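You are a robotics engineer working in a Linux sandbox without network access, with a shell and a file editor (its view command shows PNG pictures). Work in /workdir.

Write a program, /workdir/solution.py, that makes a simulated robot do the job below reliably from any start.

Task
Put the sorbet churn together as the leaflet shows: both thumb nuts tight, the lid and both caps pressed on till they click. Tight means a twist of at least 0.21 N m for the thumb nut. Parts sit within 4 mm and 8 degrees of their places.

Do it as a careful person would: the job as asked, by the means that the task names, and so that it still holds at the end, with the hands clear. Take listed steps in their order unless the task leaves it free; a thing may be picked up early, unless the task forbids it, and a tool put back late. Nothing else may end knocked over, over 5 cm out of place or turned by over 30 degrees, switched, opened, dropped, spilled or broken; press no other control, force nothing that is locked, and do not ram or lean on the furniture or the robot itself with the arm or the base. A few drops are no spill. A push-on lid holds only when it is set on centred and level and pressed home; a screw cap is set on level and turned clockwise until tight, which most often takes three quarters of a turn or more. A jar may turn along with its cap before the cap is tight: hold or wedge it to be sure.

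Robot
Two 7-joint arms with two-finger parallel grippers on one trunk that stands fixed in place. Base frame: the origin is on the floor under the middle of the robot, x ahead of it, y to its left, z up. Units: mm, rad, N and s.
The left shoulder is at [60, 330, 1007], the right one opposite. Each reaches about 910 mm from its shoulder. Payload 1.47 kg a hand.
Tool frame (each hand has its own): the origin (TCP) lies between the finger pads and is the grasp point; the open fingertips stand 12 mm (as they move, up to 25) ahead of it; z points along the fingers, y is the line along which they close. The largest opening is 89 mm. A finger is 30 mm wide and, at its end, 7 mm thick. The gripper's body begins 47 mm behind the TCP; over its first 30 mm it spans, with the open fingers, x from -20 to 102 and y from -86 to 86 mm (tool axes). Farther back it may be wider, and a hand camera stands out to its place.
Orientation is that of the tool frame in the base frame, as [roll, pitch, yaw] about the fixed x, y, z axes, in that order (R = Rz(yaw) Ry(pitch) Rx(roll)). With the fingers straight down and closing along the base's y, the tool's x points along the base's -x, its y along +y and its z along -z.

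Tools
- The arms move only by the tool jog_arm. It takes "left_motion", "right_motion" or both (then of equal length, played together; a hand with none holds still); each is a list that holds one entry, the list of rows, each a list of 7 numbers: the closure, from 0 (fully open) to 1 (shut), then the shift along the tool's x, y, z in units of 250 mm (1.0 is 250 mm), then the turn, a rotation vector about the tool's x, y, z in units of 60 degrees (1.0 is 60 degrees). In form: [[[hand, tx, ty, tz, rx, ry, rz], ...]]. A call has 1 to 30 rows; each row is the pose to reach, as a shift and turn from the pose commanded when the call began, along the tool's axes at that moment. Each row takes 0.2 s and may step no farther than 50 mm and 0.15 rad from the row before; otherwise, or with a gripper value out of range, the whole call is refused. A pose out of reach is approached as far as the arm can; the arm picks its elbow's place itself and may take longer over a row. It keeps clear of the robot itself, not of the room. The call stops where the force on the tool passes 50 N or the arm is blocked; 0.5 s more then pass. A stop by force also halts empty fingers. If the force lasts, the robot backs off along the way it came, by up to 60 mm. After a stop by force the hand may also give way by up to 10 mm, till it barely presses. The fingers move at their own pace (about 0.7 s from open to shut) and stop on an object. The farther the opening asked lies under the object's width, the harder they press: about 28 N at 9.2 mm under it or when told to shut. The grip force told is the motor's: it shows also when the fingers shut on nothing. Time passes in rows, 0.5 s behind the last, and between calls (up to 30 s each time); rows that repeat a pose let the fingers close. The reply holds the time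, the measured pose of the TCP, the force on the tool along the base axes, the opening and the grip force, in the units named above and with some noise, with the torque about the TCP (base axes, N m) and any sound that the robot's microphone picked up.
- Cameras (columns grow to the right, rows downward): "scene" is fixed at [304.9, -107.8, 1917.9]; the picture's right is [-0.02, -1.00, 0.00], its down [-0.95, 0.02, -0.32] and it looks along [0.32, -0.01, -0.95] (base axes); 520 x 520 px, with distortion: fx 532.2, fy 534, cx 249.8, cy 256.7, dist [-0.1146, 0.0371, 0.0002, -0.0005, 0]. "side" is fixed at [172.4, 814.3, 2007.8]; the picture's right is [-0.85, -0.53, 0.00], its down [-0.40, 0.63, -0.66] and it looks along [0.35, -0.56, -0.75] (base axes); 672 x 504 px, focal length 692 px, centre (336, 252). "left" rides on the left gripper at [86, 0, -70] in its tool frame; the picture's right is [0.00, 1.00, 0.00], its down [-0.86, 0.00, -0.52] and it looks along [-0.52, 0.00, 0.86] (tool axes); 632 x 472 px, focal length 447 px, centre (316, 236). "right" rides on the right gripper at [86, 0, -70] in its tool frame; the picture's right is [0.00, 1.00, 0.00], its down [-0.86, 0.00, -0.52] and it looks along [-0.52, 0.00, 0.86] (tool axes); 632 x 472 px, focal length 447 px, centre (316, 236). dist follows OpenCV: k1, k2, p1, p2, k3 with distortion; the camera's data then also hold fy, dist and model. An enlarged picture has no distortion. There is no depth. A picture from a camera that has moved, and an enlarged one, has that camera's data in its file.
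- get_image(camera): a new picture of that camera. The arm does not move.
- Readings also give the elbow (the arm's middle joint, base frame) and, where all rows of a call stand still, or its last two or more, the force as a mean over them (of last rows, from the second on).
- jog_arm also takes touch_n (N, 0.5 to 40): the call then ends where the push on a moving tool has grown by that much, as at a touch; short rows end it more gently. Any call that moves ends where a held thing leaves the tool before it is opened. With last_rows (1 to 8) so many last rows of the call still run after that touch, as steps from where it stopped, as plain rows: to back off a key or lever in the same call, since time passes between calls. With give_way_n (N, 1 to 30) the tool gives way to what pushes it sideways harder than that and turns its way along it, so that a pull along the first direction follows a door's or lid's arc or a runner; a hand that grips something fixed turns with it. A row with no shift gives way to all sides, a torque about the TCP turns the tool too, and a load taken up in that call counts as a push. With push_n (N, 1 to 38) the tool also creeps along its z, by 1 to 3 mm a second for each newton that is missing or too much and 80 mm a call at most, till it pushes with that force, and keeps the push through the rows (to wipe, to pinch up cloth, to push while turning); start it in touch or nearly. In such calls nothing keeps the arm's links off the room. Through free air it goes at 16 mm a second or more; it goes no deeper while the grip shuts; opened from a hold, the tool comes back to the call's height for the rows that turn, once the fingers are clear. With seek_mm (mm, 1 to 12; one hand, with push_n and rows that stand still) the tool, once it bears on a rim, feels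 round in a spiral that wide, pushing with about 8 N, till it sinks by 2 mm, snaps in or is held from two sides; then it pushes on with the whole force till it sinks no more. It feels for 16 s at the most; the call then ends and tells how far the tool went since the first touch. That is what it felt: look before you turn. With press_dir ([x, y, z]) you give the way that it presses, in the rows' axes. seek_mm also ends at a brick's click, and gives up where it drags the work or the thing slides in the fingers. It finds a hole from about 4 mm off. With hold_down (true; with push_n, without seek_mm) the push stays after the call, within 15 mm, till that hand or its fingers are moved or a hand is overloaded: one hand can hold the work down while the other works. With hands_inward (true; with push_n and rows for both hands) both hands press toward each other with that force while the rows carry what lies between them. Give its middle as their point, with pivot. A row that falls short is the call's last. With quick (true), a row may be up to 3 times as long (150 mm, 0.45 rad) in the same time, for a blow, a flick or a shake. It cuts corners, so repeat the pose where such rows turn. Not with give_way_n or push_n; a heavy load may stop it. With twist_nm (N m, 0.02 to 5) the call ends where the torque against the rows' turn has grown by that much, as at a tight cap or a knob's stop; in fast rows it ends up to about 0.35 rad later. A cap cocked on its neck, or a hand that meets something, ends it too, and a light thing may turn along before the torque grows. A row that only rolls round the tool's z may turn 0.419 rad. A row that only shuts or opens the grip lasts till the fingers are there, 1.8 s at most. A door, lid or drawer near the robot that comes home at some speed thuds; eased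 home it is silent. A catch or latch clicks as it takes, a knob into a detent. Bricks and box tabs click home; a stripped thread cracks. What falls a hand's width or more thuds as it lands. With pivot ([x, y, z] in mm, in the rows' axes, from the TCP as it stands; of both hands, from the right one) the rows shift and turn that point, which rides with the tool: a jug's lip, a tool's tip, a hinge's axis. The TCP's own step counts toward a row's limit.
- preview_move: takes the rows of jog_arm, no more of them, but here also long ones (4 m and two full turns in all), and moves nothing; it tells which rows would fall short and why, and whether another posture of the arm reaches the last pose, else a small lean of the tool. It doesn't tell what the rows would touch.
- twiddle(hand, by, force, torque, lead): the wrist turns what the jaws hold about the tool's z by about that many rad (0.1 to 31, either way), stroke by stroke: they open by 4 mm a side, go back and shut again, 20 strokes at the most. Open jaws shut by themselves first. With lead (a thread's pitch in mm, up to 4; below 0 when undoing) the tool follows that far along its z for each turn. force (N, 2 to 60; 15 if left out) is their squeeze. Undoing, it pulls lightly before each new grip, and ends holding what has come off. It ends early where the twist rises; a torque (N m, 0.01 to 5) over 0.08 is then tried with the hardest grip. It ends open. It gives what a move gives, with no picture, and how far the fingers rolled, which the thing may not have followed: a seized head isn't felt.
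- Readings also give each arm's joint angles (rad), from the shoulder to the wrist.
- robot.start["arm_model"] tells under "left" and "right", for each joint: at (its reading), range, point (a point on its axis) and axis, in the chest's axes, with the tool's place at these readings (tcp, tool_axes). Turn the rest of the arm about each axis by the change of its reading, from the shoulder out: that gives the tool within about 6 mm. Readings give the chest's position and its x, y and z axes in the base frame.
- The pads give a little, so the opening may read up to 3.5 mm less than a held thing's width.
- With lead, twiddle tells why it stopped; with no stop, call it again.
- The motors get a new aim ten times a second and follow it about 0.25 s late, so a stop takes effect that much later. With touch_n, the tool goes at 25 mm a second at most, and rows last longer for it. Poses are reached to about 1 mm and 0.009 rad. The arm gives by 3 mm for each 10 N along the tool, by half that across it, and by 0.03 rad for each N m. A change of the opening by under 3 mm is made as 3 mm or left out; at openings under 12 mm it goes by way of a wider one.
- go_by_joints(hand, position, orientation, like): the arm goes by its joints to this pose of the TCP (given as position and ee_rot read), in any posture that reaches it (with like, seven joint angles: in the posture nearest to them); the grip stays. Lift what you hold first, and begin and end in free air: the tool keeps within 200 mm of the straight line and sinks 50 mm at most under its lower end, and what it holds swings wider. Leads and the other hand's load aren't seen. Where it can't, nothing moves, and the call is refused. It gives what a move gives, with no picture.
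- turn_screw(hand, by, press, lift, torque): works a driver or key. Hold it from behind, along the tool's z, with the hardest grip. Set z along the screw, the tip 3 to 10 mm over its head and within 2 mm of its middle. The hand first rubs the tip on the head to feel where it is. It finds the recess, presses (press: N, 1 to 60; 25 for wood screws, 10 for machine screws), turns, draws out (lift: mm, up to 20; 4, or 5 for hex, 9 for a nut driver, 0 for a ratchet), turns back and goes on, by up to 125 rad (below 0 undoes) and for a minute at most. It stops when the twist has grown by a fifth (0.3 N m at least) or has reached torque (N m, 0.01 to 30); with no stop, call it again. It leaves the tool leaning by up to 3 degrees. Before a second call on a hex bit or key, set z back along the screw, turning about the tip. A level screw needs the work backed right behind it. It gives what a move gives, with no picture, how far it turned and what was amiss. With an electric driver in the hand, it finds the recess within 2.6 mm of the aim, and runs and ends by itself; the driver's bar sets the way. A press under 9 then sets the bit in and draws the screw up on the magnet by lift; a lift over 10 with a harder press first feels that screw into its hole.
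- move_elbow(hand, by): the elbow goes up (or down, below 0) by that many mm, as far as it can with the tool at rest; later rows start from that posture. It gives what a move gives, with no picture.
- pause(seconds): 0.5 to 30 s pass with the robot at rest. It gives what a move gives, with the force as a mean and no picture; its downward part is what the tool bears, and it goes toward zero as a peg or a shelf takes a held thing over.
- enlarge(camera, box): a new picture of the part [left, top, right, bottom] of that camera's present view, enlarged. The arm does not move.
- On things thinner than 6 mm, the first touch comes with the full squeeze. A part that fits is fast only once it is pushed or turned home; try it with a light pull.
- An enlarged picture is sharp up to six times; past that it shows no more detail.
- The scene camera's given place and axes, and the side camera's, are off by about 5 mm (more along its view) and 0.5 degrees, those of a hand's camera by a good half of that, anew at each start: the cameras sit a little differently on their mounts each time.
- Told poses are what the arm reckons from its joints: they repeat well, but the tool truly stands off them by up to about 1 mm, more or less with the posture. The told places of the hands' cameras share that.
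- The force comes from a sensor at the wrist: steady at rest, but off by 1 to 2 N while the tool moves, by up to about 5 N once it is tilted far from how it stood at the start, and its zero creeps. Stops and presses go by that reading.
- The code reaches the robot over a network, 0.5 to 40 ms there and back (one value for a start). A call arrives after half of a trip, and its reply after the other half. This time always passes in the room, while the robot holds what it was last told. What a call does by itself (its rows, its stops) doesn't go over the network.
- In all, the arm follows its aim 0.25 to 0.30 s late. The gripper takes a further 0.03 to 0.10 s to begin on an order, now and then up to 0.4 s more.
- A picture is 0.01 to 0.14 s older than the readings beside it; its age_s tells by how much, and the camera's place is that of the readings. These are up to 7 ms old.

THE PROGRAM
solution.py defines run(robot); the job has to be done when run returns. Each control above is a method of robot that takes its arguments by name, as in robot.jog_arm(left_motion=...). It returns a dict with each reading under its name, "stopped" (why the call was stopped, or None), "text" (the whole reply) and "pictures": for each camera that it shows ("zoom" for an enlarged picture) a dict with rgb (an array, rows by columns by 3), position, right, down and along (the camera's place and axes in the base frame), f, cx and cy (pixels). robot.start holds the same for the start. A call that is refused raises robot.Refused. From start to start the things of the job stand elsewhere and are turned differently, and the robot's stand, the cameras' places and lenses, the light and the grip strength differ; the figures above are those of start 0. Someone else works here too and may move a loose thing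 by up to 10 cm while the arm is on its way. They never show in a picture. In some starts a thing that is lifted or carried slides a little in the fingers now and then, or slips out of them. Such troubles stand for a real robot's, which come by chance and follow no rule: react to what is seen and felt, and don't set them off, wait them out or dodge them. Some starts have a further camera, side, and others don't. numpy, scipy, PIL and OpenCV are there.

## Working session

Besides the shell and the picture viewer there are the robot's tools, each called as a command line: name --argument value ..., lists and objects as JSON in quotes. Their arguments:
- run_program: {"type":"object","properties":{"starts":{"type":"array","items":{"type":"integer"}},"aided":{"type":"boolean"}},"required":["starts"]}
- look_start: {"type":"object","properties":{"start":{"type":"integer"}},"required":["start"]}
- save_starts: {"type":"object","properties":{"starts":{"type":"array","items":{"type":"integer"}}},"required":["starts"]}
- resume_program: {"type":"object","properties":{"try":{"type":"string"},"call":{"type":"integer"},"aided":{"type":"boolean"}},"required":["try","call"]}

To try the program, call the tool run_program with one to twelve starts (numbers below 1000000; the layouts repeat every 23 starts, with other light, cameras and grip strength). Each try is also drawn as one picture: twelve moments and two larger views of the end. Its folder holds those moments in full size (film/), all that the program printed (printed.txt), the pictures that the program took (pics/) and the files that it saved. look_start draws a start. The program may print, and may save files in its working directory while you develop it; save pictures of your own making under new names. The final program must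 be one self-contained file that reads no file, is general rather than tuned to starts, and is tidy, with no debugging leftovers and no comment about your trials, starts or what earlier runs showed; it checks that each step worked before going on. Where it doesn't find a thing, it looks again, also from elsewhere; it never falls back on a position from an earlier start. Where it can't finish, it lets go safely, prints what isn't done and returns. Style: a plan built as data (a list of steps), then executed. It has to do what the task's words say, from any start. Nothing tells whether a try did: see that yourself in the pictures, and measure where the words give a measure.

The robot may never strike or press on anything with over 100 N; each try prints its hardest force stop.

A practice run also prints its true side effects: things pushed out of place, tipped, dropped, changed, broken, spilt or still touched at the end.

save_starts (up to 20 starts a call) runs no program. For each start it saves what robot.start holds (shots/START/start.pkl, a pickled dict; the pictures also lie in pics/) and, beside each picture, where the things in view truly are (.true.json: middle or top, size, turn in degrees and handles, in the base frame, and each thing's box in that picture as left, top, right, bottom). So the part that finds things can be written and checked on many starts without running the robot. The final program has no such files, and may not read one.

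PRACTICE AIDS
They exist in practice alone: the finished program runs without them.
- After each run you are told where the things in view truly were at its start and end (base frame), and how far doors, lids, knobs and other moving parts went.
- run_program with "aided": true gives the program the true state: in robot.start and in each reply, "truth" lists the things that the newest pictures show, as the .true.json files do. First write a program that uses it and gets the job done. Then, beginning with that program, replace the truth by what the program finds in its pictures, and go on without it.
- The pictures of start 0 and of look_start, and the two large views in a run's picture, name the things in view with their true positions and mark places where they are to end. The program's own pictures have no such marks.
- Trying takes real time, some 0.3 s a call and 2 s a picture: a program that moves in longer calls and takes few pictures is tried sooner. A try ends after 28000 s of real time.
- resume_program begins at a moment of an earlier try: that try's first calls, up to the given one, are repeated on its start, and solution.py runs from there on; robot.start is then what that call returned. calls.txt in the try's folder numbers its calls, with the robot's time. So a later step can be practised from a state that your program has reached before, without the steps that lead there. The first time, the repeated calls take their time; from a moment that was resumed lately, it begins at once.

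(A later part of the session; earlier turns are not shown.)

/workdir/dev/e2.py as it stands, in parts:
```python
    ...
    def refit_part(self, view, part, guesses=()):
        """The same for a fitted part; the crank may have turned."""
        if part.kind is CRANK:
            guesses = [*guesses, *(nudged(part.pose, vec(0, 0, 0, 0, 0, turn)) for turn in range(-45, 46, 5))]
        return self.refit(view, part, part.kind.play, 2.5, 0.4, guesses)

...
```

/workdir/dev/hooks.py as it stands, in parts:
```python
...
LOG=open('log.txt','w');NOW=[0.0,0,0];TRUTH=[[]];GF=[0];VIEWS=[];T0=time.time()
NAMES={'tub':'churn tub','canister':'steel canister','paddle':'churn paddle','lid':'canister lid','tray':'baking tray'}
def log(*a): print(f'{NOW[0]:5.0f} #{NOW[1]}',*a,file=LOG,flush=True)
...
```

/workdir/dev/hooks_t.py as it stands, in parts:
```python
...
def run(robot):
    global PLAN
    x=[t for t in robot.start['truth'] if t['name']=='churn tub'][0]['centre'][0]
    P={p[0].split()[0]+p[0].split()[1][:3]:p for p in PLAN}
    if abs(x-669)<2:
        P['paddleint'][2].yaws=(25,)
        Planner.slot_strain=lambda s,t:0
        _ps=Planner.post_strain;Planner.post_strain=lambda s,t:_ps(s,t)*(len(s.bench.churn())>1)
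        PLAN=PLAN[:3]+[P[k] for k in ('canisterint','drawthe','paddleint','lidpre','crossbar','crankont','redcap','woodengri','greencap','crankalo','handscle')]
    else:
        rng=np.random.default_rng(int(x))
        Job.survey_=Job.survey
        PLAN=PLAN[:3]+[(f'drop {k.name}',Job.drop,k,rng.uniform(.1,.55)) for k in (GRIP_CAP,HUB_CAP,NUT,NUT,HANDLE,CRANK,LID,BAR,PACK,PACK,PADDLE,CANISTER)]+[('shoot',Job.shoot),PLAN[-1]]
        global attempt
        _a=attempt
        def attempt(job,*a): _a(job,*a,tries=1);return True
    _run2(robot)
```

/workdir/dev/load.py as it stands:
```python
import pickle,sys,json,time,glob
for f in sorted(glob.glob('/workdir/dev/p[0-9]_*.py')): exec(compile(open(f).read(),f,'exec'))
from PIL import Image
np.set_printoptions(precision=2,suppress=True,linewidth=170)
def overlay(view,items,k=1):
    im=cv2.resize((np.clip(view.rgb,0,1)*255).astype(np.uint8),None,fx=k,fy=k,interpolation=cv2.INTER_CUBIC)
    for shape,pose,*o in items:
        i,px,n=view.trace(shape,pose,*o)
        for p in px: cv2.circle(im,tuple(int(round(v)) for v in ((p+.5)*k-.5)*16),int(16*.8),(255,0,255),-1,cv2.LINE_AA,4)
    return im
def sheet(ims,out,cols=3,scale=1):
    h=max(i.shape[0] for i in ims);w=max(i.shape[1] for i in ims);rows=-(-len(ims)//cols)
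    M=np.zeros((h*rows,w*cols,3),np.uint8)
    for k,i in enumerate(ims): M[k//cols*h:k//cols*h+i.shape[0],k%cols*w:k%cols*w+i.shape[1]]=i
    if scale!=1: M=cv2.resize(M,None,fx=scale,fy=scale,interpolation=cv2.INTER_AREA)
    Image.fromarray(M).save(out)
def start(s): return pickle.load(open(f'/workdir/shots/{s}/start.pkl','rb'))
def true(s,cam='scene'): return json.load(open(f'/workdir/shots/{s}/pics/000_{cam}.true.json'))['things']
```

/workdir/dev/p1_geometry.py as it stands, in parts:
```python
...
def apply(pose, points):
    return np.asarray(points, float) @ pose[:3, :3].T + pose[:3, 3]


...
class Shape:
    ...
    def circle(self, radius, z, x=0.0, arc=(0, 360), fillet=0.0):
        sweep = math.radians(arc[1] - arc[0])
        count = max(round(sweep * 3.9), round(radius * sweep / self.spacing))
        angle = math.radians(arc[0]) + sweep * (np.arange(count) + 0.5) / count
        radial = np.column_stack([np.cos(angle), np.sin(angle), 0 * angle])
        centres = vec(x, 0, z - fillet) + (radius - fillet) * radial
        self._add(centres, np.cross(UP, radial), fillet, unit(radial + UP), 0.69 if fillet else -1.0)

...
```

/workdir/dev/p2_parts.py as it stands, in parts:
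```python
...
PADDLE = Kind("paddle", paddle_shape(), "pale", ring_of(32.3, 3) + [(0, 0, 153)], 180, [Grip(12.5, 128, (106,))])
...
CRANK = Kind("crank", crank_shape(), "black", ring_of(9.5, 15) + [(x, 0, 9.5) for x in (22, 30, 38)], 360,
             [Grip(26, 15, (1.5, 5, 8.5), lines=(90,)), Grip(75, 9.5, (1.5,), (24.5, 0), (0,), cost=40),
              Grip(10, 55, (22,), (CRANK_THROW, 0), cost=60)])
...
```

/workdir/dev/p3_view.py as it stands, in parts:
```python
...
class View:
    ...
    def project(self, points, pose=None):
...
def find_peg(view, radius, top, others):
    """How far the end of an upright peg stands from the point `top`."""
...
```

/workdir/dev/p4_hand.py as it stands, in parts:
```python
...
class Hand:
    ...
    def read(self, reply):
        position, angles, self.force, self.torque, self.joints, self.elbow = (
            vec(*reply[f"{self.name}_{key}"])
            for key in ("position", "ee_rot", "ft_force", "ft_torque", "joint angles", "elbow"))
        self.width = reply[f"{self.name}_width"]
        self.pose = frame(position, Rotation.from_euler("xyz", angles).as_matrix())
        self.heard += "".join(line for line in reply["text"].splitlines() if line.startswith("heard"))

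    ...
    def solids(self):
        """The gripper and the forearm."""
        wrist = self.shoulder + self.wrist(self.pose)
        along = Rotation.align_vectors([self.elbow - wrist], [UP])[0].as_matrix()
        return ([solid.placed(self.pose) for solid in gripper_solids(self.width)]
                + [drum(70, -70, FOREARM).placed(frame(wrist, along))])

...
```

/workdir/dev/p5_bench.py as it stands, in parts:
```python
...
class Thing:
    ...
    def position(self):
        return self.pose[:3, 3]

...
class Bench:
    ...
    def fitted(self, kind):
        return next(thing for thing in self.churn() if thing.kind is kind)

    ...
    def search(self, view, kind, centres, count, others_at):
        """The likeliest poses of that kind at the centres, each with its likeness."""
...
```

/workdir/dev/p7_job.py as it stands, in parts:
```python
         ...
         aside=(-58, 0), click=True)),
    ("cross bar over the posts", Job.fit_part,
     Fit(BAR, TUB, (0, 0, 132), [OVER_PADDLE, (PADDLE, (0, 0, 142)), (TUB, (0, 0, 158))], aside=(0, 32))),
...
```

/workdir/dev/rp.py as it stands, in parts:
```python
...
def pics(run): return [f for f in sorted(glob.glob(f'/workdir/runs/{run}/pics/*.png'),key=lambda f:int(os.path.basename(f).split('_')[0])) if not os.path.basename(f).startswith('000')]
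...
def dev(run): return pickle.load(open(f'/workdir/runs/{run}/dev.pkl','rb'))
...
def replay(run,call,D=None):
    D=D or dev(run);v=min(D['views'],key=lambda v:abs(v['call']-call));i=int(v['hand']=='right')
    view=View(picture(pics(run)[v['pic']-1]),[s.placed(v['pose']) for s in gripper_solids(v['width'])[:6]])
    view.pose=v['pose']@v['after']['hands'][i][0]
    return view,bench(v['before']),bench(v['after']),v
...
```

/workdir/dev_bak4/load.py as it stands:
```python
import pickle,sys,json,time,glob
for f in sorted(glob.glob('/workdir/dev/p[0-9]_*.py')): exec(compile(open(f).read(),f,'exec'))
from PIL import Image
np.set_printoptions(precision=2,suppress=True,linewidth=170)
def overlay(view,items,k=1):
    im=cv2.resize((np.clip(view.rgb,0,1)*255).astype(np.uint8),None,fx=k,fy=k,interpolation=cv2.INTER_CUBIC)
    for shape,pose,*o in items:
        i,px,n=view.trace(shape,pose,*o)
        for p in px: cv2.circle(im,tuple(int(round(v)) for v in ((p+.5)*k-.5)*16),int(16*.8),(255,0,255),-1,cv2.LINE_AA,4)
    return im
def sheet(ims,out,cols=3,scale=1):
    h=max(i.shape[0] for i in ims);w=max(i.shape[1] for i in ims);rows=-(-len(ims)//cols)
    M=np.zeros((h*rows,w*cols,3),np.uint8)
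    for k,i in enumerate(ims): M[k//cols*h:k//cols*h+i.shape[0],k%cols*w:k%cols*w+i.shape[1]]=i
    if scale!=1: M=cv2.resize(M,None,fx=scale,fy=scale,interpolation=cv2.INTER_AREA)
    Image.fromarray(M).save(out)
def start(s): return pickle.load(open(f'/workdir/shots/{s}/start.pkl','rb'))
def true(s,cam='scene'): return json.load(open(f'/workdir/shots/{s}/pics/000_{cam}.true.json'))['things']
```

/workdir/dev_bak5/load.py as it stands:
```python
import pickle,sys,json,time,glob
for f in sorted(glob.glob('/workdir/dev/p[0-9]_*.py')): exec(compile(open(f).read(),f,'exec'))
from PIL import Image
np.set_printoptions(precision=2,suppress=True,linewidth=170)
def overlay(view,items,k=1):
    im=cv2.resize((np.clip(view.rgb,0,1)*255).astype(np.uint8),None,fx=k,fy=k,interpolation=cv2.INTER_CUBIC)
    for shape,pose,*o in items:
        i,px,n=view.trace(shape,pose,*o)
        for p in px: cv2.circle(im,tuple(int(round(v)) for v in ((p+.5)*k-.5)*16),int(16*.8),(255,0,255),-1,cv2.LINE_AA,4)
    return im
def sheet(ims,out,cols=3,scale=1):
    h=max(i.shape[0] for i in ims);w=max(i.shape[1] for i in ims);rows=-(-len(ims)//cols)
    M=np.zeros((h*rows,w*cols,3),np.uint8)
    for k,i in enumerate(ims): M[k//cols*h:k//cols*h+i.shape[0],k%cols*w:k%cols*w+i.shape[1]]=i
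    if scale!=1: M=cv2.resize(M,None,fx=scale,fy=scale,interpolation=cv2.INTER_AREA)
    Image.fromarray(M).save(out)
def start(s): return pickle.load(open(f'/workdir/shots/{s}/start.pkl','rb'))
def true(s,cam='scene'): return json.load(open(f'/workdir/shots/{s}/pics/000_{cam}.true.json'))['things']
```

```bash
cd /workdir; cp -r dev dev_bak6; ls runs | tail -15; grep -n -i -E "TROUBLE|left the tool|thud" runs/024_start*/log.txt | cut -c1-230; echo; grep -n -A45 "^.*CRANK ONTO" runs/024_start62/log.txt | cut -c1-220 | head -70
```

```text
023_start49
023_start51
023_start57
024_start47
024_start52
024_start54
024_start56
024_start58
024_start59
024_start62
024_start63
024_start69
024_start71
024_start73
024_start78
runs/024_start47/log.txt:52:  314 #153       < jog_arm stopped in row 3 (right hand): the held thing left the tool; the commanded pose is now the measured one
runs/024_start47/log.txt:53:  314 #153    TROUBLE the freezer pack slipped out of the jaws
runs/024_start58/log.txt:57:  395 #195       < jog_arm stopped in row 3 (right hand): the held thing left the tool; the commanded pose is now the measured one
runs/024_start58/log.txt:58:  395 #195    TROUBLE the freezer pack slipped out of the jaws
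runs/024_start62/log.txt:55:  322 #153       < jog_arm stopped in row 3 (right hand): the held thing left the tool; the commanded pose is now the measured one
runs/024_start62/log.txt:56:  322 #153    TROUBLE the freezer pack slipped out of the jaws
runs/024_start62/log.txt:274: 1483 #699    TROUBLE the crank slipped out of the jaws
runs/024_start62/log.txt:328: 1878 #842    TROUBLE no crank is to be seen
runs/024_start62/log.txt:379: 2316 #983    TROUBLE no crank is to be seen
runs/024_start62/log.txt:433: 2766 #1124    TROUBLE no crank is to be seen
runs/024_start62/log.txt:485: 3208 #1266    TROUBLE no crank is to be seen

254: 1407 #648 CRANK ONTO THE PADDLE (real 2806s cpu 239)
255- 1407 #648    plan 1.2s right [599.  198.6 782. ] h92 t36 open40 at[0. 0.] margin53 berth1.6 score0.78 err[-0.4  0.5 -0. ] yaw0.1
256- 1424 #656    plan 1.0s right [599.3 197.4 782. ] h92 t36 open40 at[0. 0.] margin53 berth1.6 score0.92 err[ 0.  -0.8  0. ] yaw0.4
257- 1432 #660    plan 1.1s right [599.2 197.7 781.9] h93 t36 open40 at[0. 0.] margin53 berth1.5 score0.72 err[-0.1 -0.5 -0.1] yaw0.5
258- 1441 #667    in grip0 0.81 by [-0.5  0.1 -0.   0.  -0.   0.1] err[-0.3 -1.  -0.1] yaw0.5
259- 1441 #667    grabbed w 26.1 f [-0.4  0.5 -0.8] 0
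260- 1448 #673    in grip 0.75 by [-0.  0.  0. -0.  0.  0.] err[-0.1 -0.4 -0. ] yaw-0.3 T1
261- 1448 #673       refit paddle 0.00 by [0. 0. 0. 0. 0. 0.] err[ 1.2  0.5 -0.4] yaw-0.2
262- 1455 #677    sink True off [-0.2  0.1  0.4] f [ 0.4 -0.1  0. ]
263- 1457 #678    sink True off [ 0.1 -0.2  0.2] f [-0.1  0.2  0.1]
264- 1458 #679       touch [633.2 -94.2 941.1] [-0.5  0.5 -0.4]
265- 1459 #681    in grip 0.77 by [ 0. -0.  0. -0. -0.  0.] err[-0.5 -0.5  0.4] yaw0.3
266- 1462 #682       press 8 {} [633.4 -93.8 940.7] [-3.1 -1.1  7.4]
267- 1468 #688       touch [634.  -94.  942.3] [-1.8  0.5 -0.8]
268- 1470 #690       touch [633.8 -93.4 942.4] [-0.8  0.  -0.6]
269- 1473 #692       touch [632.9 -93.7 942.6] [-0.4  0.  -0.6]
270- 1476 #694       touch [632.7 -94.3 942.3] [-0.1  0.3 -0.5]
271- 1478 #696       touch [633.  -94.7 942.3] [-0.1  0.4 -0.3]
272- 1481 #698       touch [633.9 -95.4 941.2] [-0.7 -0.1 -1. ]
273- 1483 #699       touch [638.3 -96.2 951.5] [ 0.5 -3.2  8. ]
274- 1483 #699    TROUBLE the crank slipped out of the jaws
275- 1499 #708       seek 4s tub:0.66[ 0.3  0.1 -0. ] yaw0.3
276- 1508 #711       refit tub 0.00 by [0. 0. 0. 0. 0. 0.] err[ 0.3  0.1 -0. ] yaw0.3
277- 1526 #721       refit tub 0.77 by [-2.4  1.6  0.  -0.   0.   0.9] err[-2.3  1.7 -0.1] yaw1.2
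278- 1526 #721       seek 1s tub:0.77[-2.3  1.7 -0.1] yaw1.2
279- 1526 #721       seek 1s tub:0.77[-2.3  1.7 -0.1] yaw1.2
280- 1526 #721       refit tub 0.00 by [0. 0. 0. 0. 0. 0.] err[-2.3  1.7 -0.1] yaw1.2
281- 1526 #721       seek 6s crank:0.00
282- 1526 #721       seek 5s crank:0.00
283- 1526 #721       refit tub 0.00 by [0. 0. 0. 0. 0. 0.] err[-2.3  1.7 -0.1] yaw1.2
284- 1526 #721       seek 0s b cap:0.76[0.8 0.  0.3]
285- 1526 #721       seek 0s b cap:0.74[0.8 0.  0.3]
286- 1526 #721       refit tub 0.00 by [0. 0. 0. 0. 0. 0.] err[-2.3  1.7 -0.1] yaw1.2
287- 1545 #725       refit tub 0.00 by [0. 0. 0. 0. 0. 0.] err[-2.3  1.7 -0.1] yaw1.2
288- 1545 #725       seek 6s crank:0.00
289- 1557 #728       seek 15s crank:0.62r[14.7 16.7 16. ] yaw173.6 T90
290- 1578 #732       LOST ['crank']
291- 1578 #732       seek 7s crank:0.00r
292- 1578 #732     48s tub:0.74[-0.1 -0.4 -0.1] yaw0.2 lid:0.94[ 1.3 -1.2  0. ] s bar:0.85[-0.7 -0.2 -0.1] yaw-0.4  pack:1.00[ 0.2 -0.4 -0.4] yaw0.0  pack:1.00[-0.1 -0.3 -0.5] yaw0.0  pack:1.00[ 0.9  0.6 -0.5] yaw-0.1  p
293- 1587 #735       refit tub 0.00 by [0. 0. 0. 0. 0. 0.] err[-0.1 -0.4 -0.1] yaw0.2
294- 1587 #735       seek 7s crank:0.00r
295- 1598 #738       seek 14s crank:0.60r[14.7 16.7 16. ] yaw173.0 T90
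296- 1618 #742       refit tub 0.71 by [ 0.3 -1.1  0.   0.   0.  -0.1] err[ 0.1 -1.5 -0.1] yaw0.1
297- 1618 #742       LOST ['crank']
298- 1618 #742       seek 6s crank:0.00r
299- 1634 #748       seek 5s crank:0.00r
```

```bash
cd /workdir/runs/024_start62; ls . film | head -40; sed -n 676,702p calls.txt | cut -c1-330; cat /workdir/dev/rp.py
```

```text
.:
calls.txt
dev.pkl
film
film.png
log.txt
pics
printed.txt
solution.py

film:
00_0s.png
01_97s.png
02_183s.png
03_365s.png
04_748s.png
05_1126s.png
06_1555s.png
07_1746s.png
08_2171s.png
09_2756s.png
10_2896s.png
11_3222s.png
676 1454.0 s jog_arm
677 1455.1 s jog_arm
678 1456.9 s jog_arm
679 1458.2 s jog_arm
680 1459.2 s pause
681 1459.2 s get_image
682 1461.7 s jog_arm
683 1462.5 s jog_arm
684 1463.2 s jog_arm
685 1464.8 s jog_arm
686 1465.5 s jog_arm
687 1466.7 s jog_arm
688 1467.9 s jog_arm
689 1469.0 s jog_arm
690 1470.5 s jog_arm
691 1471.6 s jog_arm
692 1473.2 s jog_arm
693 1474.3 s jog_arm
694 1475.8 s jog_arm
695 1477.0 s jog_arm
696 1478.5 s jog_arm
697 1479.7 s jog_arm
698 1481.4 s jog_arm
699 1483.1 s jog_arm
700 1485.1 s pause
701 1487.1 s pause
702 1488.5 s jog_arm
exec(open('/workdir/dev/load.py').read())
import os
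K={k.name:k for k in PARTS+(TRAY,LEAFLET,RACK)}
def pics(run): return [f for f in sorted(glob.glob(f'/workdir/runs/{run}/pics/*.png'),key=lambda f:int(os.path.basename(f).split('_')[0])) if not os.path.basename(f).startswith('000')]
def picture(f):
    d=json.load(open(f[:-4]+'.json'));d['rgb']=np.array(Image.open(f).convert('RGB'));return d
def dev(run): return pickle.load(open(f'/workdir/runs/{run}/dev.pkl','rb'))
def bench(d):
    b=Bench();b.things[:]=[Thing(K[n],*r) for n,*r in d['things']];b.tub=b.things[0];b.sides=d['sides'];return b
def replay(run,call,D=None):
    D=D or dev(run);v=min(D['views'],key=lambda v:abs(v['call']-call));i=int(v['hand']=='right')
    view=View(picture(pics(run)[v['pic']-1]),[s.placed(v['pose']) for s in gripper_solids(v['width'])[:6]])
    view.pose=v['pose']@v['after']['hands'][i][0]
    return view,bench(v['before']),bench(v['after']),v
def show(view,b,k=1): return overlay(view,[(t.kind.shape,t.pose,b.solids([t])) for t in b.things if t.score and t.kind is not RACK],k)
```

```bash
cd /workdir/dev; cat load.py; cat > t.py <<'E'
exec(open('rp.py').read())
D=dev('024_start62')
ims=[]
for c in (667,673,681,708):
    view,b0,b1,v=replay('024_start62',c,D)
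    print(v['call'],v['hand'],[ (t['name'],np.round(t['centre'],1),t['yaw'],t['tilt']) for t in v['truth'] if t['name'] in('crank','churn paddle','churn tub','cross bar')])
    ims.append(np.array(Image.open(pics('024_start62')[v['pic']-1]).convert('RGB')))
Image.fromarray(np.vstack([np.hstack(ims[:2]),np.hstack(ims[2:])])).save('t.png')
E
python3 t.py
```

```text
import pickle,sys,json,time,glob
for f in sorted(glob.glob('/workdir/dev/p[0-9]_*.py')): exec(compile(open(f).read(),f,'exec'))
from PIL import Image
np.set_printoptions(precision=2,suppress=True,linewidth=170)
def overlay(view,items,k=1):
    im=cv2.resize((np.clip(view.rgb,0,1)*255).astype(np.uint8),None,fx=k,fy=k,interpolation=cv2.INTER_CUBIC)
    for shape,pose,*o in items:
        i,px,n=view.trace(shape,pose,*o)
        for p in px: cv2.circle(im,tuple(int(round(v)) for v in ((p+.5)*k-.5)*16),int(16*.8),(255,0,255),-1,cv2.LINE_AA,4)
    return im
def sheet(ims,out,cols=3,scale=1):
    h=max(i.shape[0] for i in ims);w=max(i.shape[1] for i in ims);rows=-(-len(ims)//cols)
    M=np.zeros((h*rows,w*cols,3),np.uint8)
    for k,i in enumerate(ims): M[k//cols*h:k//cols*h+i.shape[0],k%cols*w:k%cols*w+i.shape[1]]=i
    if scale!=1: M=cv2.resize(M,None,fx=scale,fy=scale,interpolation=cv2.INTER_AREA)
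    Image.fromarray(M).save(out)
def start(s): return pickle.load(open(f'/workdir/shots/{s}/start.pkl','rb'))
def true(s,cam='scene'): return json.load(open(f'/workdir/shots/{s}/pics/000_{cam}.true.json'))['things']
667 right [('churn tub', array([631., -87., 818.]), 87.0, 0), ('churn paddle', array([632., -87., 835.]), -92.0, 0), ('cross bar', array([631., -87., 878.]), -92.0, 0), ('crank', array([600., 181., 772.]), -88.0, 0)]
673 right [('churn tub', array([631., -87., 818.]), 87.0, 0), ('churn paddle', array([632., -87., 835.]), -92.0, 0), ('cross bar', array([631., -87., 878.]), -92.0, 0), ('crank', array([ 605., -109.,  957.]), -92.0, 1)]
681 right [('churn tub', array([631., -87., 818.]), 87.0, 0), ('churn paddle', array([632., -87., 835.]), -92.0, 0), ('cross bar', array([631., -87., 878.]), -92.0, 0), ('crank', array([ 633., -111.,  930.]), -92.0, 0)]
708 left [('churn tub', array([631., -87., 818.]), 87.0, 0), ('churn paddle', array([630., -86., 835.]), -92.0, 0), ('cross bar', array([631., -87., 878.]), -92.0, 0), ('crank', array([837., -58., 752.]), 138.0, 90)]
```

View /workdir/dev/t.png

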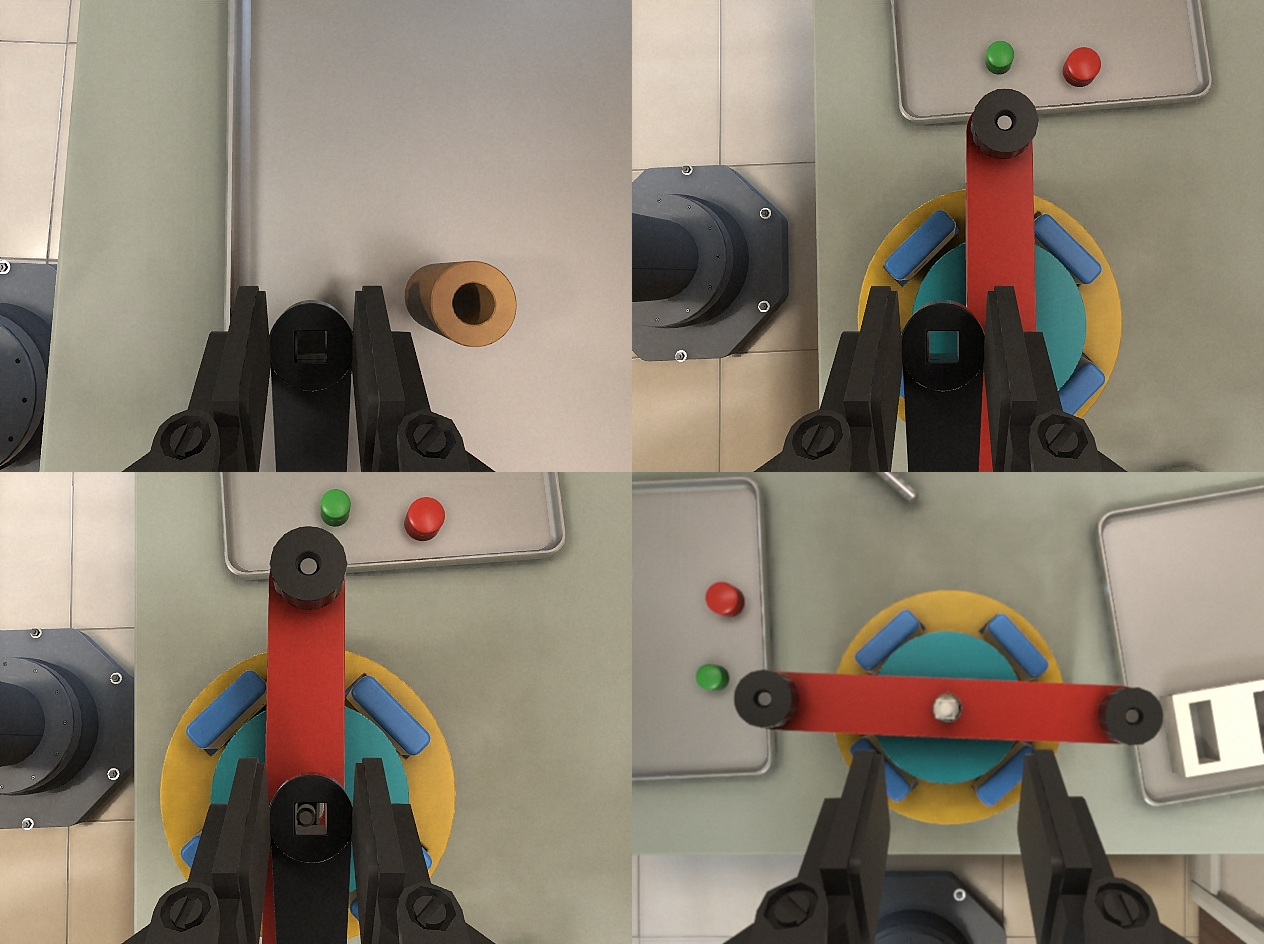

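```bash
cd /workdir; cat > dev/t2.py <<'E'
import glob,re,sys,collections
runs=sorted(glob.glob('runs/022_start*/log.txt')+glob.glob('runs/024_start*/log.txt')) if len(sys.argv)<2 else sorted(sum((glob.glob(f'runs/{r}_start*/log.txt') for r in sys.argv[1:]),[]))
tab=collections.OrderedDict()
for f in runs:
    step=None;name=f.split('/')[1].replace('_start','/')
    for l in open(f):
        m=re.match(r'\s*\d+ #\d+ ([A-Z][A-Z0-9 ]+) \(real',l)
        if m: step=m.group(1).strip();tab.setdefault(step,collections.OrderedDict()).setdefault(name,[0,0,0]);continue
        if step is None: continue
        e=tab[step][name]
        if ' touch ' in l: e[0]+=1
        if re.search(r'refit (?!tub).* 0\.00 by',l): e[1]+=1
        if 'TROUBLE' in l: e[2]+=1
print(' '*14,' '.join(f'{n[-2:].strip("/"):>4}' for n in next(iter(tab.values()))))
for s,d in tab.items():
    if any(any(v) for v in d.values()):
        print(f'{s[:14]:14}',' '.join((f"{d[n][0]}{'b'*d[n][1]}{'!'*min(1,d[n][2])}" if n in d else '-').rjust(4) for n in next(iter(tab.values()))))
E
python3 dev/t2.py; grep -h -A9 "CRANK ONTO" runs/02[24]_start*/log.txt | grep -E "refit paddle" | cut -c1-150
```

```text
                  1   10   12   13   16   17   23   27   32   41    6    8   47   52   54   56   58   59   62   63   69   71   73   78
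CANISTER INTO     1    1    1    1    1    1    1    1    1    1    1    1    1    1    1    1    1    1    1    1    1    1    1    1
FREEZER PACK 1    1    1    1    1    1    1    1    1    1    1    1    1   1!    1    1    1    1    1   1!    1    1    1    1    1
FREEZER PACK 2    1    1    1    1    1    1    1    1    1    1    1    1    1    1    1    1   1!    1    1    1    1    1    1    1
FREEZER PACK 3    1    1    1    1    1    1    1    1    1    1    1    1    1    1    1    1    1    1    1    1    1    1    1    1
FREEZER PACK 4    1    1    1    1    1    1    1    1    1   1!    1    1    1    1    1    1    1    1    1    1    1    1    1    1
PADDLE INTO TH    1    1    1    1    1    1    1    1    1    1    1    1    1    1    1    1    1    1    1    1    1    1    1    1
LID PRESSED ON    1    1    1    1    1    1    1    1    1    1    1    1    1    1    1    1    1    1    1    1    1    1    1    1
CROSS BAR OVER    1   1b    1   2b   6b    1    1    1   1b   1b    1    1    1   2b    1   1b    1   1b    1   1b    1    1    1    1
LEFT THUMB NUT    1    1    1    1    1    1    1    1    1    1    1    1    1    1    1    1    1    3    1    1    1    1    1    1
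RIGHT THUMB NU    1    1    1    1    1    1    1    1    1    1    1    1    1    1    1    1    1    1    1    1    1    1    1    1
CRANK ONTO THE    1   1b    1   1b   1b   1b  11b    1   5!    1    1    1    1    1   6b   1b    1    1  8b!   2b    1    1    1   1b
RED CAP PRESSE   4b    1    1    1    1   1b   10    1    -    1   1b   1b    1    1    1    1    1    1    -  13b   1b    4    1    1
WOODEN GRIP ON    1    1    1    1    1    1  27b    1    -    1    1    1    1    1    1    1    1    1    -    1    1    1    1    1
GREEN CAP PRES    1    1    1    1    1    1 11bbbbbbbbbb!    1    -    1    1    1    1    1    1    1    1    1    -    1    1    1    1    1
 1381 #650       refit paddle 0.68 by [ 0.2  0.1  0.  -0.1  0.1 -0.1] err[ 1.5  1.7 -0.4] yaw-3.7
 1332 #631       refit paddle 0.00 by [0. 0. 0. 0. 0. 0.] err[-0.3  0.2 -0.6] yaw0.9
 1369 #645       refit paddle 0.79 by [-0.  -0.3 -0.   0.1 -0.1  0.6] err[ 0.8  0.5 -0.7] yaw-3.4
 1350 #639       refit paddle 0.00 by [0. 0. 0. 0. 0. 0.] err[ 0.6 -0.3 -0.6] yaw1.5
 1317 #631       refit paddle 0.00 by [0. 0. 0. 0. 0. 0.] err[-0.   1.3 -0.5] yaw-1.1
 1363 #629       refit paddle 0.00 by [0. 0. 0. 0. 0. 0.] err[ 1.1 -0.1 -0.4] yaw-2.3
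 1330 #643       refit paddle 0.93 by [-0.1 -0.2 -0.   0.1 -0.1 -0.3] err[-0.8 -0.  -0.4] yaw-0.6
 1453 #666       refit paddle 0.61 by [ 0.1 -0.1  0.   0.   0.  -0.1] err[ 0.8  0.1 -0.4] yaw0.6
 1357 #638       refit paddle 0.77 by [-0.  -0.1 -0.   0.  -0.  -0.5] err[ 0.8  0.1 -0.6] yaw-1.4
 1320 #612       refit paddle 0.82 by [ 0.4  0.4  0.  -0.2  0.2  0.4] err[-0.1  0.1 -0.4] yaw-1.5
 1416 #672       refit paddle 0.70 by [ 0.1 -0.3 -0.   0.2 -0.  -0.1] err[ 0.5 -1.  -0.5] yaw-1.5
 1352 #658       refit paddle 0.91 by [-0.1 -0.5 -0.   0.2  0.  -0.9] err[ 0.1 -0.1 -0.5] yaw-0.6
 1328 #617       refit paddle 0.00 by [0. 0. 0. 0. 0. 0.] err[-0.1  0.6 -0.4] yaw-2.3
 1358 #630       refit paddle 0.00 by [0. 0. 0. 0. 0. 0.] err[ 1.   1.1 -0.5] yaw-0.1
 1428 #668       refit paddle 0.83 by [-0.2 -0.3 -0.   0.1 -0.1 -0.2] err[ 0.5 -0.6 -0.4] yaw-1.9
 1372 #628       refit paddle 0.64 by [ 0.5 -0.5 -0.   0.2  0.2 -0.5] err[ 0.   0.2 -0.5] yaw4.0
 1448 #673       refit paddle 0.00 by [0. 0. 0. 0. 0. 0.] err[ 1.2  0.5 -0.4] yaw-0.2
 1276 #620       refit paddle 0.00 by [0. 0. 0. 0. 0. 0.] err[ 2.2  0.7 -0.6] yaw-1.9
 1317 #616       refit paddle 1.00 by [-0.3 -0.1 -0.   0.  -0.2 -0.2] err[-0.1  0.1 -0.4] yaw-1.5
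 1304 #610       refit paddle 0.00 by [0. 0. 0. 0. 0. 0.] err[-2.1  2.2 -0.3] yaw1.1
```

```bash
cd /workdir/dev; cat > t.py <<'E'
exec(open('rp.py').read())
import re
def aims(run,step):
    out=[];on=False
    for l in open(f'/workdir/runs/{run}/log.txt'):
        m=re.match(r'\s*\d+ #(\d+) ([A-Z][A-Z0-9 ]+) \(real',l)
        if m: on=m.group(2).startswith(step)
        m=re.match(r'\s*\d+ #(\d+)\s+refit paddle (\S+)',l)
        if on and m: out.append((int(m.group(1)),float(m.group(2))))
    return out
ims=[]
for step,runs in (('CRANK',['022_start10','022_start13','024_start54','024_start63','024_start78']),('RED CAP',['022_start1','022_start17','024_start63','024_start69','024_start71']),('CROSS',['022_start10','022_start13','022_start16','024_start52','024_start63'])):
    for run in runs:
        c,s=aims(run,step)[0]
        view,b0,b1,v=replay(run,c)
        pad=[t for t in b1.things if t.kind is PADDLE][0]
        p=view.project(apply(pad.pose,(0,0,153))[None])[0]
        im=(np.clip(view.rgb,0,1)*255).astype(np.uint8).copy();cv2.circle(im,(int(p[0]),int(p[1])),2,(255,0,255),-1)
        im=np.pad(im,((120,120),(120,120),(0,0)))[int(p[1]):int(p[1])+240,int(p[0]):int(p[0])+240].copy()
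        cv2.putText(im,f"{run[9:]} {s} t{math.degrees(math.asin(v['pose'][2,0])):.0f}",(3,14),0,.5,(255,255,0),1)
        ims.append(im)
sheet(ims,'t.png',5)
E
python3 t.py
```

```text
(no output)
```

View /workdir/dev/t.png

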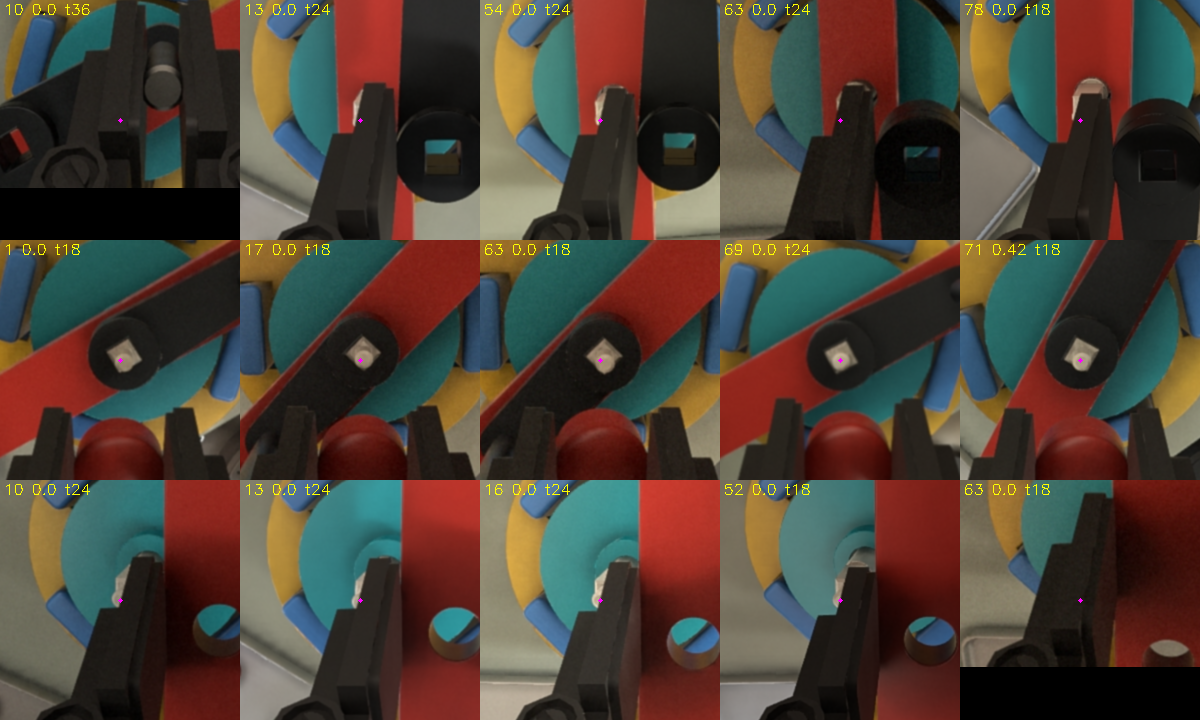

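```bash
cd /workdir/dev; cat > t.py <<'E'
exec(open('rp.py').read())
import re
def aims(run,step):
    out=[];on=False
    for l in open(f'/workdir/runs/{run}/log.txt'):
        m=re.match(r'\s*\d+ #(\d+) ([A-Z][A-Z0-9 ]+) \(real',l)
        if m: on=m.group(2).startswith(step)
        m=re.match(r'\s*\d+ #(\d+)\s+refit paddle (\S+)',l)
        if on and m: out.append((int(m.group(1)),float(m.group(2))))
    return out
ims=[]
runs=[os.path.basename(d) for d in sorted(glob.glob('/workdir/runs/02[24]_start*')) if not d.endswith(('23','32','62'))]
for run in runs:
    c,s=aims(run,'RED CAP')[0]
    view,b0,b1,v=replay(run,c)
    pad=[t for t in b1.things if t.kind is PADDLE][0];cr=b1.fitted(CRANK)
    ok=b1.refit_part(view,cr)
    hub=apply(cr.pose,(0,0,15));hub[2]=pad.position[2]+153
    b1.refit_part(view,pad)
    top=apply(pad.pose,(0,0,153))
    off=find_peg(view,3.0,top,b1.solids([pad]))
    off2=find_peg(view,3.0,hub,b1.solids([pad]))
    print(run,s,ok,f'{cr.score:.2f}','hub',(hub-top)[:2],'peg',off[:2],'peg from hub',(hub+off2-top)[:2])
    k=6;p=view.project(top[None])[0];x0,y0=int(p[0])-25,int(p[1])-30
    im=cv2.resize(np.array(Image.open(pics(run)[v['pic']-1]).convert('RGB'))[y0:y0+50,x0:x0+50],None,fx=k*0.66,fy=k*0.66,interpolation=cv2.INTER_CUBIC);k*=.66
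    for q,col in ((top,(255,0,255)),(hub,(0,200,0)),(hub+off2,(0,0,255))):
        p=(view.project(q[None])[0]-(x0,y0)+.5)*k;cv2.circle(im,(int(p[0]),int(p[1])),2,col,-1)
    cv2.putText(im,f"{run[9:]} {s}",(3,14),0,.5,(255,255,0),1)
    ims.append(im)
sheet(ims,'t.png',7)
E
python3 t.py
```

```text
022_start1 0.0 True 0.84 hub [-0.67 -1.3 ] peg [-1.02 -0.43] peg from hub [-0.99 -0.46]
022_start10 0.52 True 0.79 hub [ 0.51 -1.13] peg [ 0.42 -0.53] peg from hub [ 0.34 -0.51]
022_start12 0.45 True 0.89 hub [-0.83 -0.22] peg [-1.3   0.26] peg from hub [-1.28  0.34]
022_start13 0.89 True 0.84 hub [ 0.37 -0.12] peg [ 0.02 -0.  ] peg from hub [ 0.04 -0.  ]
022_start16 0.61 True 0.90 hub [ 0.64 -0.59] peg [ 0.2 -0. ] peg from hub [0.17 0.  ]
022_start17 0.0 True 0.82 hub [ 1.04 -0.47] peg [ 0.45 -0.73] peg from hub [ 0.46 -0.77]
022_start27 0.55 True 0.68 hub [ 0.47 -0.41] peg [ 0.03 -0.01] peg from hub [ 0.02 -0.02]
022_start41 0.42 True 0.79 hub [ 0.9  -0.37] peg [ 0.33 -0.82] peg from hub [ 0.34 -0.71]
022_start6 0.0 True 0.82 hub [-0.09 -0.87] peg [-0.39 -0.06] peg from hub [-0.42 -0.06]
022_start8 0.0 True 0.85 hub [ 0.17 -0.61] peg [-0.28 -0.03] peg from hub [-0.49 -0.02]
024_start47 0.45 True 0.86 hub [ 0.99 -1.35] peg [ 0.48 -0.79] peg from hub [ 0.51 -0.8 ]
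024_start52 0.75 True 0.83 hub [ 0.58 -0.51] peg [0.05 0.01] peg from hub [0.07 0.01]
024_start54 0.44 True 0.80 hub [-1.06 -1.45] peg [-1.12 -1.  ] peg from hub [-1.13 -1.03]
024_start56 0.47 True 0.82 hub [-0.69 -0.78] peg [-1.1  -0.45] peg from hub [-1.08 -0.46]
024_start58 0.54 True 0.87 hub [ 0.29 -0.16] peg [0.05 0.14] peg from hub [0.06 0.12]
024_start59 0.42 True 0.82 hub [-0.81  0.14] peg [-1.   0.4] peg from hub [-0.98  0.47]
024_start63 0.0 True 0.77 hub [-1.34  0.  ] peg [-1.68 -0.06] peg from hub [-1.71 -0.05]
024_start69 0.0 True 0.73 hub [ 0.05 -0.34] peg [-0.51  0.38] peg from hub [-0.5   0.31]
024_start71 0.42 True 0.83 hub [-0.62  0.25] peg [-1.18  0.54] peg from hub [-1.18  0.56]
024_start73 0.79 True 0.85 hub [ 0.1  -0.29] peg [-0.17  0.14] peg from hub [-0.16  0.13]
024_start78 0.44 True 0.71 hub [ 0.25 -0.62] peg [ 0.7  -0.71] peg from hub [ 0.7  -0.73]
```

View /workdir/dev/t.png

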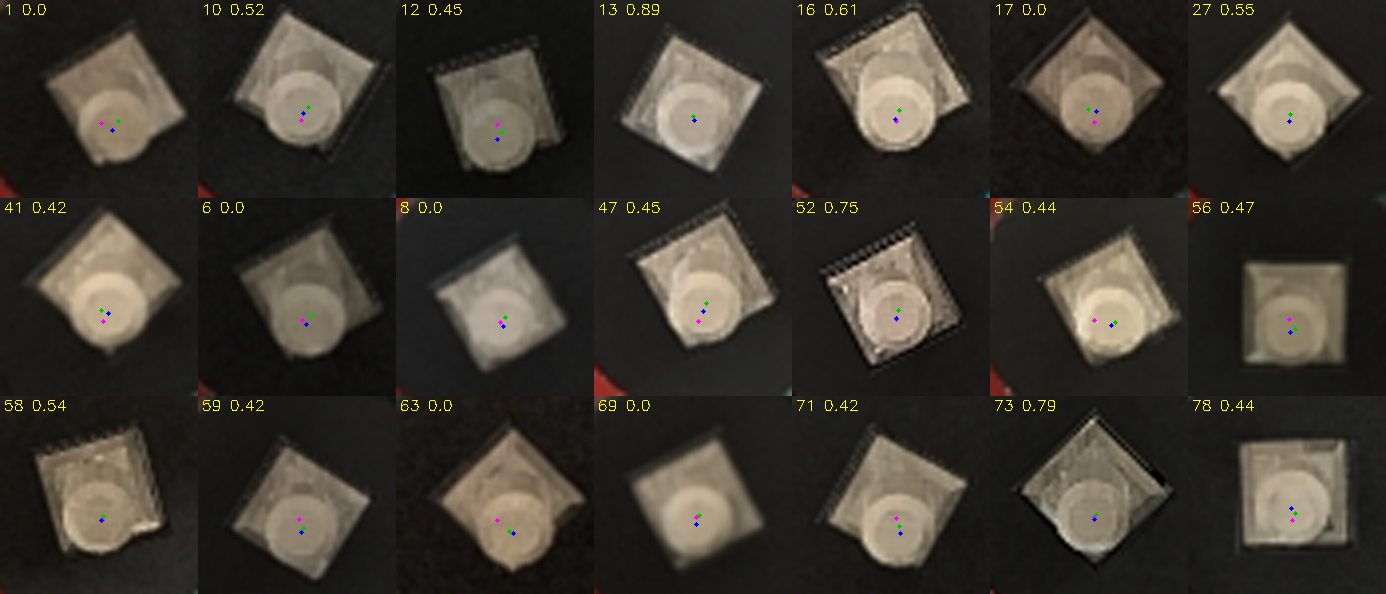

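```bash
cd /workdir; grep -n -B3 -i -E "left the tool" runs/0{19,20,21,22,24}_start*/log.txt | cut -c1-200; grep -c "" runs/021_start25/log.txt; cat dev/hooks_t.py; cat dev/ed.py; cat dev/g1.py
```

```text
runs/021_start25/log.txt-61-  398 #193    plan 0.5s right [ 612.  -260.6  848.3] h91 t30 open58 at[0. 0.] margin165 berth10.0 score0.78 err[-1.   0.3 -0.5] yaw-0.1
runs/021_start25/log.txt-62-  407 #200    in grip0 1.00 by [-0.   0.   0.  -0.   0.  -0.7] err[ 0.1 -0.6 -0.2] yaw0.4
runs/021_start25/log.txt-63-  407 #200    grabbed w 43.7 f [ 0.1  0.5 -0.1] 0
runs/021_start25/log.txt:64:  408 #201       < jog_arm stopped in row 3 (right hand): the held thing left the tool; the commanded pose is now the measured one
--
runs/021_start25/log.txt-89-  552 #282    in grip0 0.84 by [-0.3  0.1  0.  -0.   0.  -0.2] err[-0.1  1.5 -0.4] yaw-0.3
runs/021_start25/log.txt-90-  552 #282    grabbed w 43.9 f [0.2 0.8 0.7] 0
runs/021_start25/log.txt-91-  556 #285       < move_elbow right hand out of reach, approached as far as the arm can: row 1
runs/021_start25/log.txt:92:  561 #286       < jog_arm heard: thud | stopped in row 22 (right hand): the held thing left the tool; the commanded pose is now the measured one
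--
runs/021_start38/log.txt-28-  285 #120    plan 0.1s right [ 718.9 -386.6  843.3] h0 t18 open89 at[0. 0.] margin134 berth10.0 score0.93 err[-0.1  0.4 -0.3]
runs/021_start38/log.txt-29-  294 #127    in grip0 0.69 by [-0.  -0.4 -0.  -0.1  0.1  0.3] err[-0.1  0.4  0.2]
runs/021_start38/log.txt-30-  294 #127    grabbed w 79.9 f [ 0.3 -0.6  0.1] 0
runs/021_start38/log.txt:31:  297 #129       < jog_arm stopped in row 5 (right hand): the held thing left the tool; the commanded pose is now the measured one
--
runs/022_start41/log.txt-80-  492 #245    plan 0.1s right [ 642.  -247.2  848.1] h-74 t30 open58 at[0. 0.] margin137 berth10.0 score0.81 err[ 0.   0.1 -0.6] yaw-0.5
runs/022_start41/log.txt-81-  501 #252    in grip0 0.84 by [-0.  0. -0. -0. -0.  0.] err[ 0.2  0.8 -0.5] yaw0.5
runs/022_start41/log.txt-82-  501 #252    grabbed w 44.1 f [ 0.5  0.3 -0.3] 0
runs/022_start41/log.txt:83:  502 #253       < jog_arm stopped in row 3 (right hand): the held thing left the tool; the commanded pose is now the measured one
--
runs/024_start47/log.txt-49-  303 #145    plan 0.9s right [ 603.9 -172.9  852.1] h92 t30 open58 at[0. 0.] margin172 berth10.0 score0.95 err[-0.2 -0.  -0.7] yaw0.0
runs/024_start47/log.txt-50-  312 #152    in grip0 1.00 by [-0.2  0.1 -0.   0.   0.1 -0.3] err[-0.3 -0.2 -0.5] yaw-0.4
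runs/024_start47/log.txt-51-  312 #152    grabbed w 44.0 f [-0.1  0.2  0.3] 0
runs/024_start47/log.txt:52:  314 #153       < jog_arm stopped in row 3 (right hand): the held thing left the tool; the commanded pose is now the measured one
--
runs/024_start58/log.txt-54-  384 #187    plan 0.6s right [ 606.8 -312.2  847.8] h91 t24 open58 at[0. 0.] margin165 berth10.0 score0.99 err[ 0.8 -0.9 -0.6] yaw-0.1
runs/024_start58/log.txt-55-  393 #194    in grip0 1.00 by [-0. -0.  0. -0.  0. -0.] err[ 0.8 -0.7 -0.4] yaw-0.0
runs/024_start58/log.txt-56-  393 #194    grabbed w 44.0 f [-0.7 -0.1  0.7] 0
runs/024_start58/log.txt:57:  395 #195       < jog_arm stopped in row 3 (right hand): the held thing left the tool; the commanded pose is now the measured one
--
runs/024_start62/log.txt-52-  312 #145    plan 0.4s right [ 634.9 -428.5  848.2] h-80 t30 open58 at[0. 0.] margin168 berth10.0 score0.94 err[-0.4 -0.3 -0.5] yaw-0.2
runs/024_start62/log.txt-53-  321 #152    in grip0 0.98 by [-0.1  0.  -0.  -0.   0.  -0.2] err[-0.5 -0.4 -0.3] yaw0.5
runs/024_start62/log.txt-54-  321 #152    grabbed w 44.1 f [ 0.5 -0.5  0.3] 0
runs/024_start62/log.txt:55:  322 #153       < jog_arm stopped in row 3 (right hand): the held thing left the tool; the commanded pose is now the measured one
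287

# ---- test plans
def drop(job,kind,share):
    tub=job.bench.tub
    goals=lambda:kind.alike(upright(*tub.position[:2],900))
    hand=job.pick(kind,goals,10);thing=hand.load
    seat,_=job.planner.setting(hand,thing,hand.width,hand.held,goals(),10)
    top=hand.within_reach(shifted(hand.pose,(CLEAR_HEIGHT+5-job.lowest(hand,hand.pose))*UP));hand.go(top,30)
    over=seat@inverse(hand.held);over[2,3]=top[2,3]
    way=hand.between(hand.aim,hand.within_reach(over),40)[:30];k=int(len(way)*share)
    rows=[vec(1-(hand.width+5)/OPEN if i>=k else 1,*s[:3,3]/250,*turn_of(s[:3,:3])/60).tolist() for i,s in enumerate(inverse(hand.aim)@p for p in way)]
    hand.load=None;hand.opening=OPEN
    hand.call('jog_arm',**{hand.name+'_motion':[rows]});hand.reset();hand.set_jaws(OPEN);hand.call('pause',seconds=3)
    thing.state='fixed';thing.score=1;thing.rough=False;thing.pose=upright(3000,0,0)
    job.park(hand);job.robot.get_image(camera='scene')
    log('DROPPED',[(x['name'],np.array(x['centre']),x['tilt']) for x in TRUTH[0] if x['name']==NAMES.get(kind.name,kind.name)])
Job.drop=drop
def shoot(job):
    for x in (620,800):
        for y in (-400,-200,0,200,350):
            hand=job.hands[int(y<0)];job.travel(hand,camera_on(vec(x,y,TABLE),370,0,24));job.look(hand)
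Job.shoot=shoot
Job.hunt_=Job.hunt
_run2=run
def run(robot):
    global PLAN
    x=[t for t in robot.start['truth'] if t['name']=='churn tub'][0]['centre'][0]
    P={p[0].split()[0]+p[0].split()[1][:3]:p for p in PLAN}
    if abs(x-669)<2:
        P['paddleint'][2].yaws=(25,)
        Planner.slot_strain=lambda s,t:0
        _ps=Planner.post_strain;Planner.post_strain=lambda s,t:_ps(s,t)*(len(s.bench.churn())>1)
        PLAN=PLAN[:3]+[P[k] for k in ('canisterint','drawthe','paddleint','lidpre','crossbar','crankont','redcap','woodengri','greencap','crankalo','handscle')]
    else:
        rng=np.random.default_rng(int(x))
        Job.survey_=Job.survey
        PLAN=PLAN[:3]+[(f'drop {k.name}',Job.drop,k,rng.uniform(.1,.55)) for k in (GRIP_CAP,HUB_CAP,NUT,NUT,HANDLE,CRANK,LID,BAR,PACK,PACK,PADDLE,CANISTER)]+[('shoot',Job.shoot),PLAN[-1]]
        global attempt
        _a=attempt
        def attempt(job,*a): _a(job,*a,tries=1);return True
    _run2(robot)
def sub(f,a,b):
    s=open(f).read();assert s.count(a)==1,(f,a,s.count(a));open(f,'w').write(s.replace(a,b))
def cut(f,a,b,new):
    s=open(f).read();assert s.count(a)==1,(f,a,s.count(a));i=s.index(a);j=s.index(b,i+1) if b else len(s);open(f,'w').write(s[:i]+new+s[j:])
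exec(open('/workdir/dev/rp.py').read())
NAMES={'tub':'churn tub','canister':'steel canister','paddle':'churn paddle','lid':'canister lid','tray':'baking tray'}
def terr(kind,pose,truth):
    tt=[x for x in truth if x['name']==NAMES.get(kind.name,kind.name)]
    if not tt: return None,None
    c=apply(pose,(24.5 if kind is CRANK else 0,0,kind.top/2))
    x=min(tt,key=lambda x:np.linalg.norm(c-x['centre']))
    return c-x['centre'],x['tilt']
def fitted(view,kind,others,pose0,tool,width,ahead,up,swing,spread):
    pinch=upright(*apply(tool,(0,0,fingertip(width)-6)),yaw_of(tool))
    start=nudged(frame(),vec(ahead,0,up,0,swing,0))@inverse(pinch)@pose0
    sight=Sight(view,kind.shape,lambda x:pinch@nudged(frame(),x)@start,others)
    pose=sight.place(adjust([sight],spread,np.geomspace(2.5,0.5,5)))
    return likeness(view,kind,pose,others),pose
if __name__=='__main__':
  out=[]
  for run in sorted(os.path.basename(r) for r in glob.glob('/workdir/runs/021_*')):
    D=dev(run);P=pics(run);last=None
    for v in D['views']:
        i=int(v['hand']=='right');h=v['before']['hands'][i]
        if h[3] is None: last=None;continue
        b=bench(v['before']);load=b.things[h[3]];kind=load.kind
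        view=View(picture(P[v['pic']-1]),[s.placed(v['pose']) for s in gripper_solids(v['width'])[:6]]);view.pose=v['pose']@h[0]
        others=b.solids([load])
        first=last is None or last!=(h[3],h[5])
        if first: held=v['after']['hands'][i][4];last=(h[3],h[5])
        pose0=v['pose']@held
        e0,tilt=terr(kind,pose0,v['truth'])
        if e0 is None: continue
        if first: ebase=e0
        res={}
        res['still']=fitted(view,kind,others,pose0,v['pose'],v['width'],0,0,0,(0.08,0.1,0.4,0.3,0.5,0.5))
        for s in (0,4,8,12): res[f'slid{s}']=fitted(view,kind,others,pose0,v['pose'],v['width'],0,-s,0,(0.3,0.1,2,0.3,1,0.5))
        out.append(dict(run=run,call=v['call'],kind=kind.name,first=first,dw=v['width']-h[5],e0=e0,de=e0-ebase,tilt=tilt,l0=likeness(view,kind,pose0,others),
            res={k:(s,terr(kind,p,v['truth'])[0]-ebase,lean_of(p)) for k,(s,p) in res.items()}))
    print(run,len(out),flush=True)
  pickle.dump(out,open('/tmp/g1.pkl','wb'))
```

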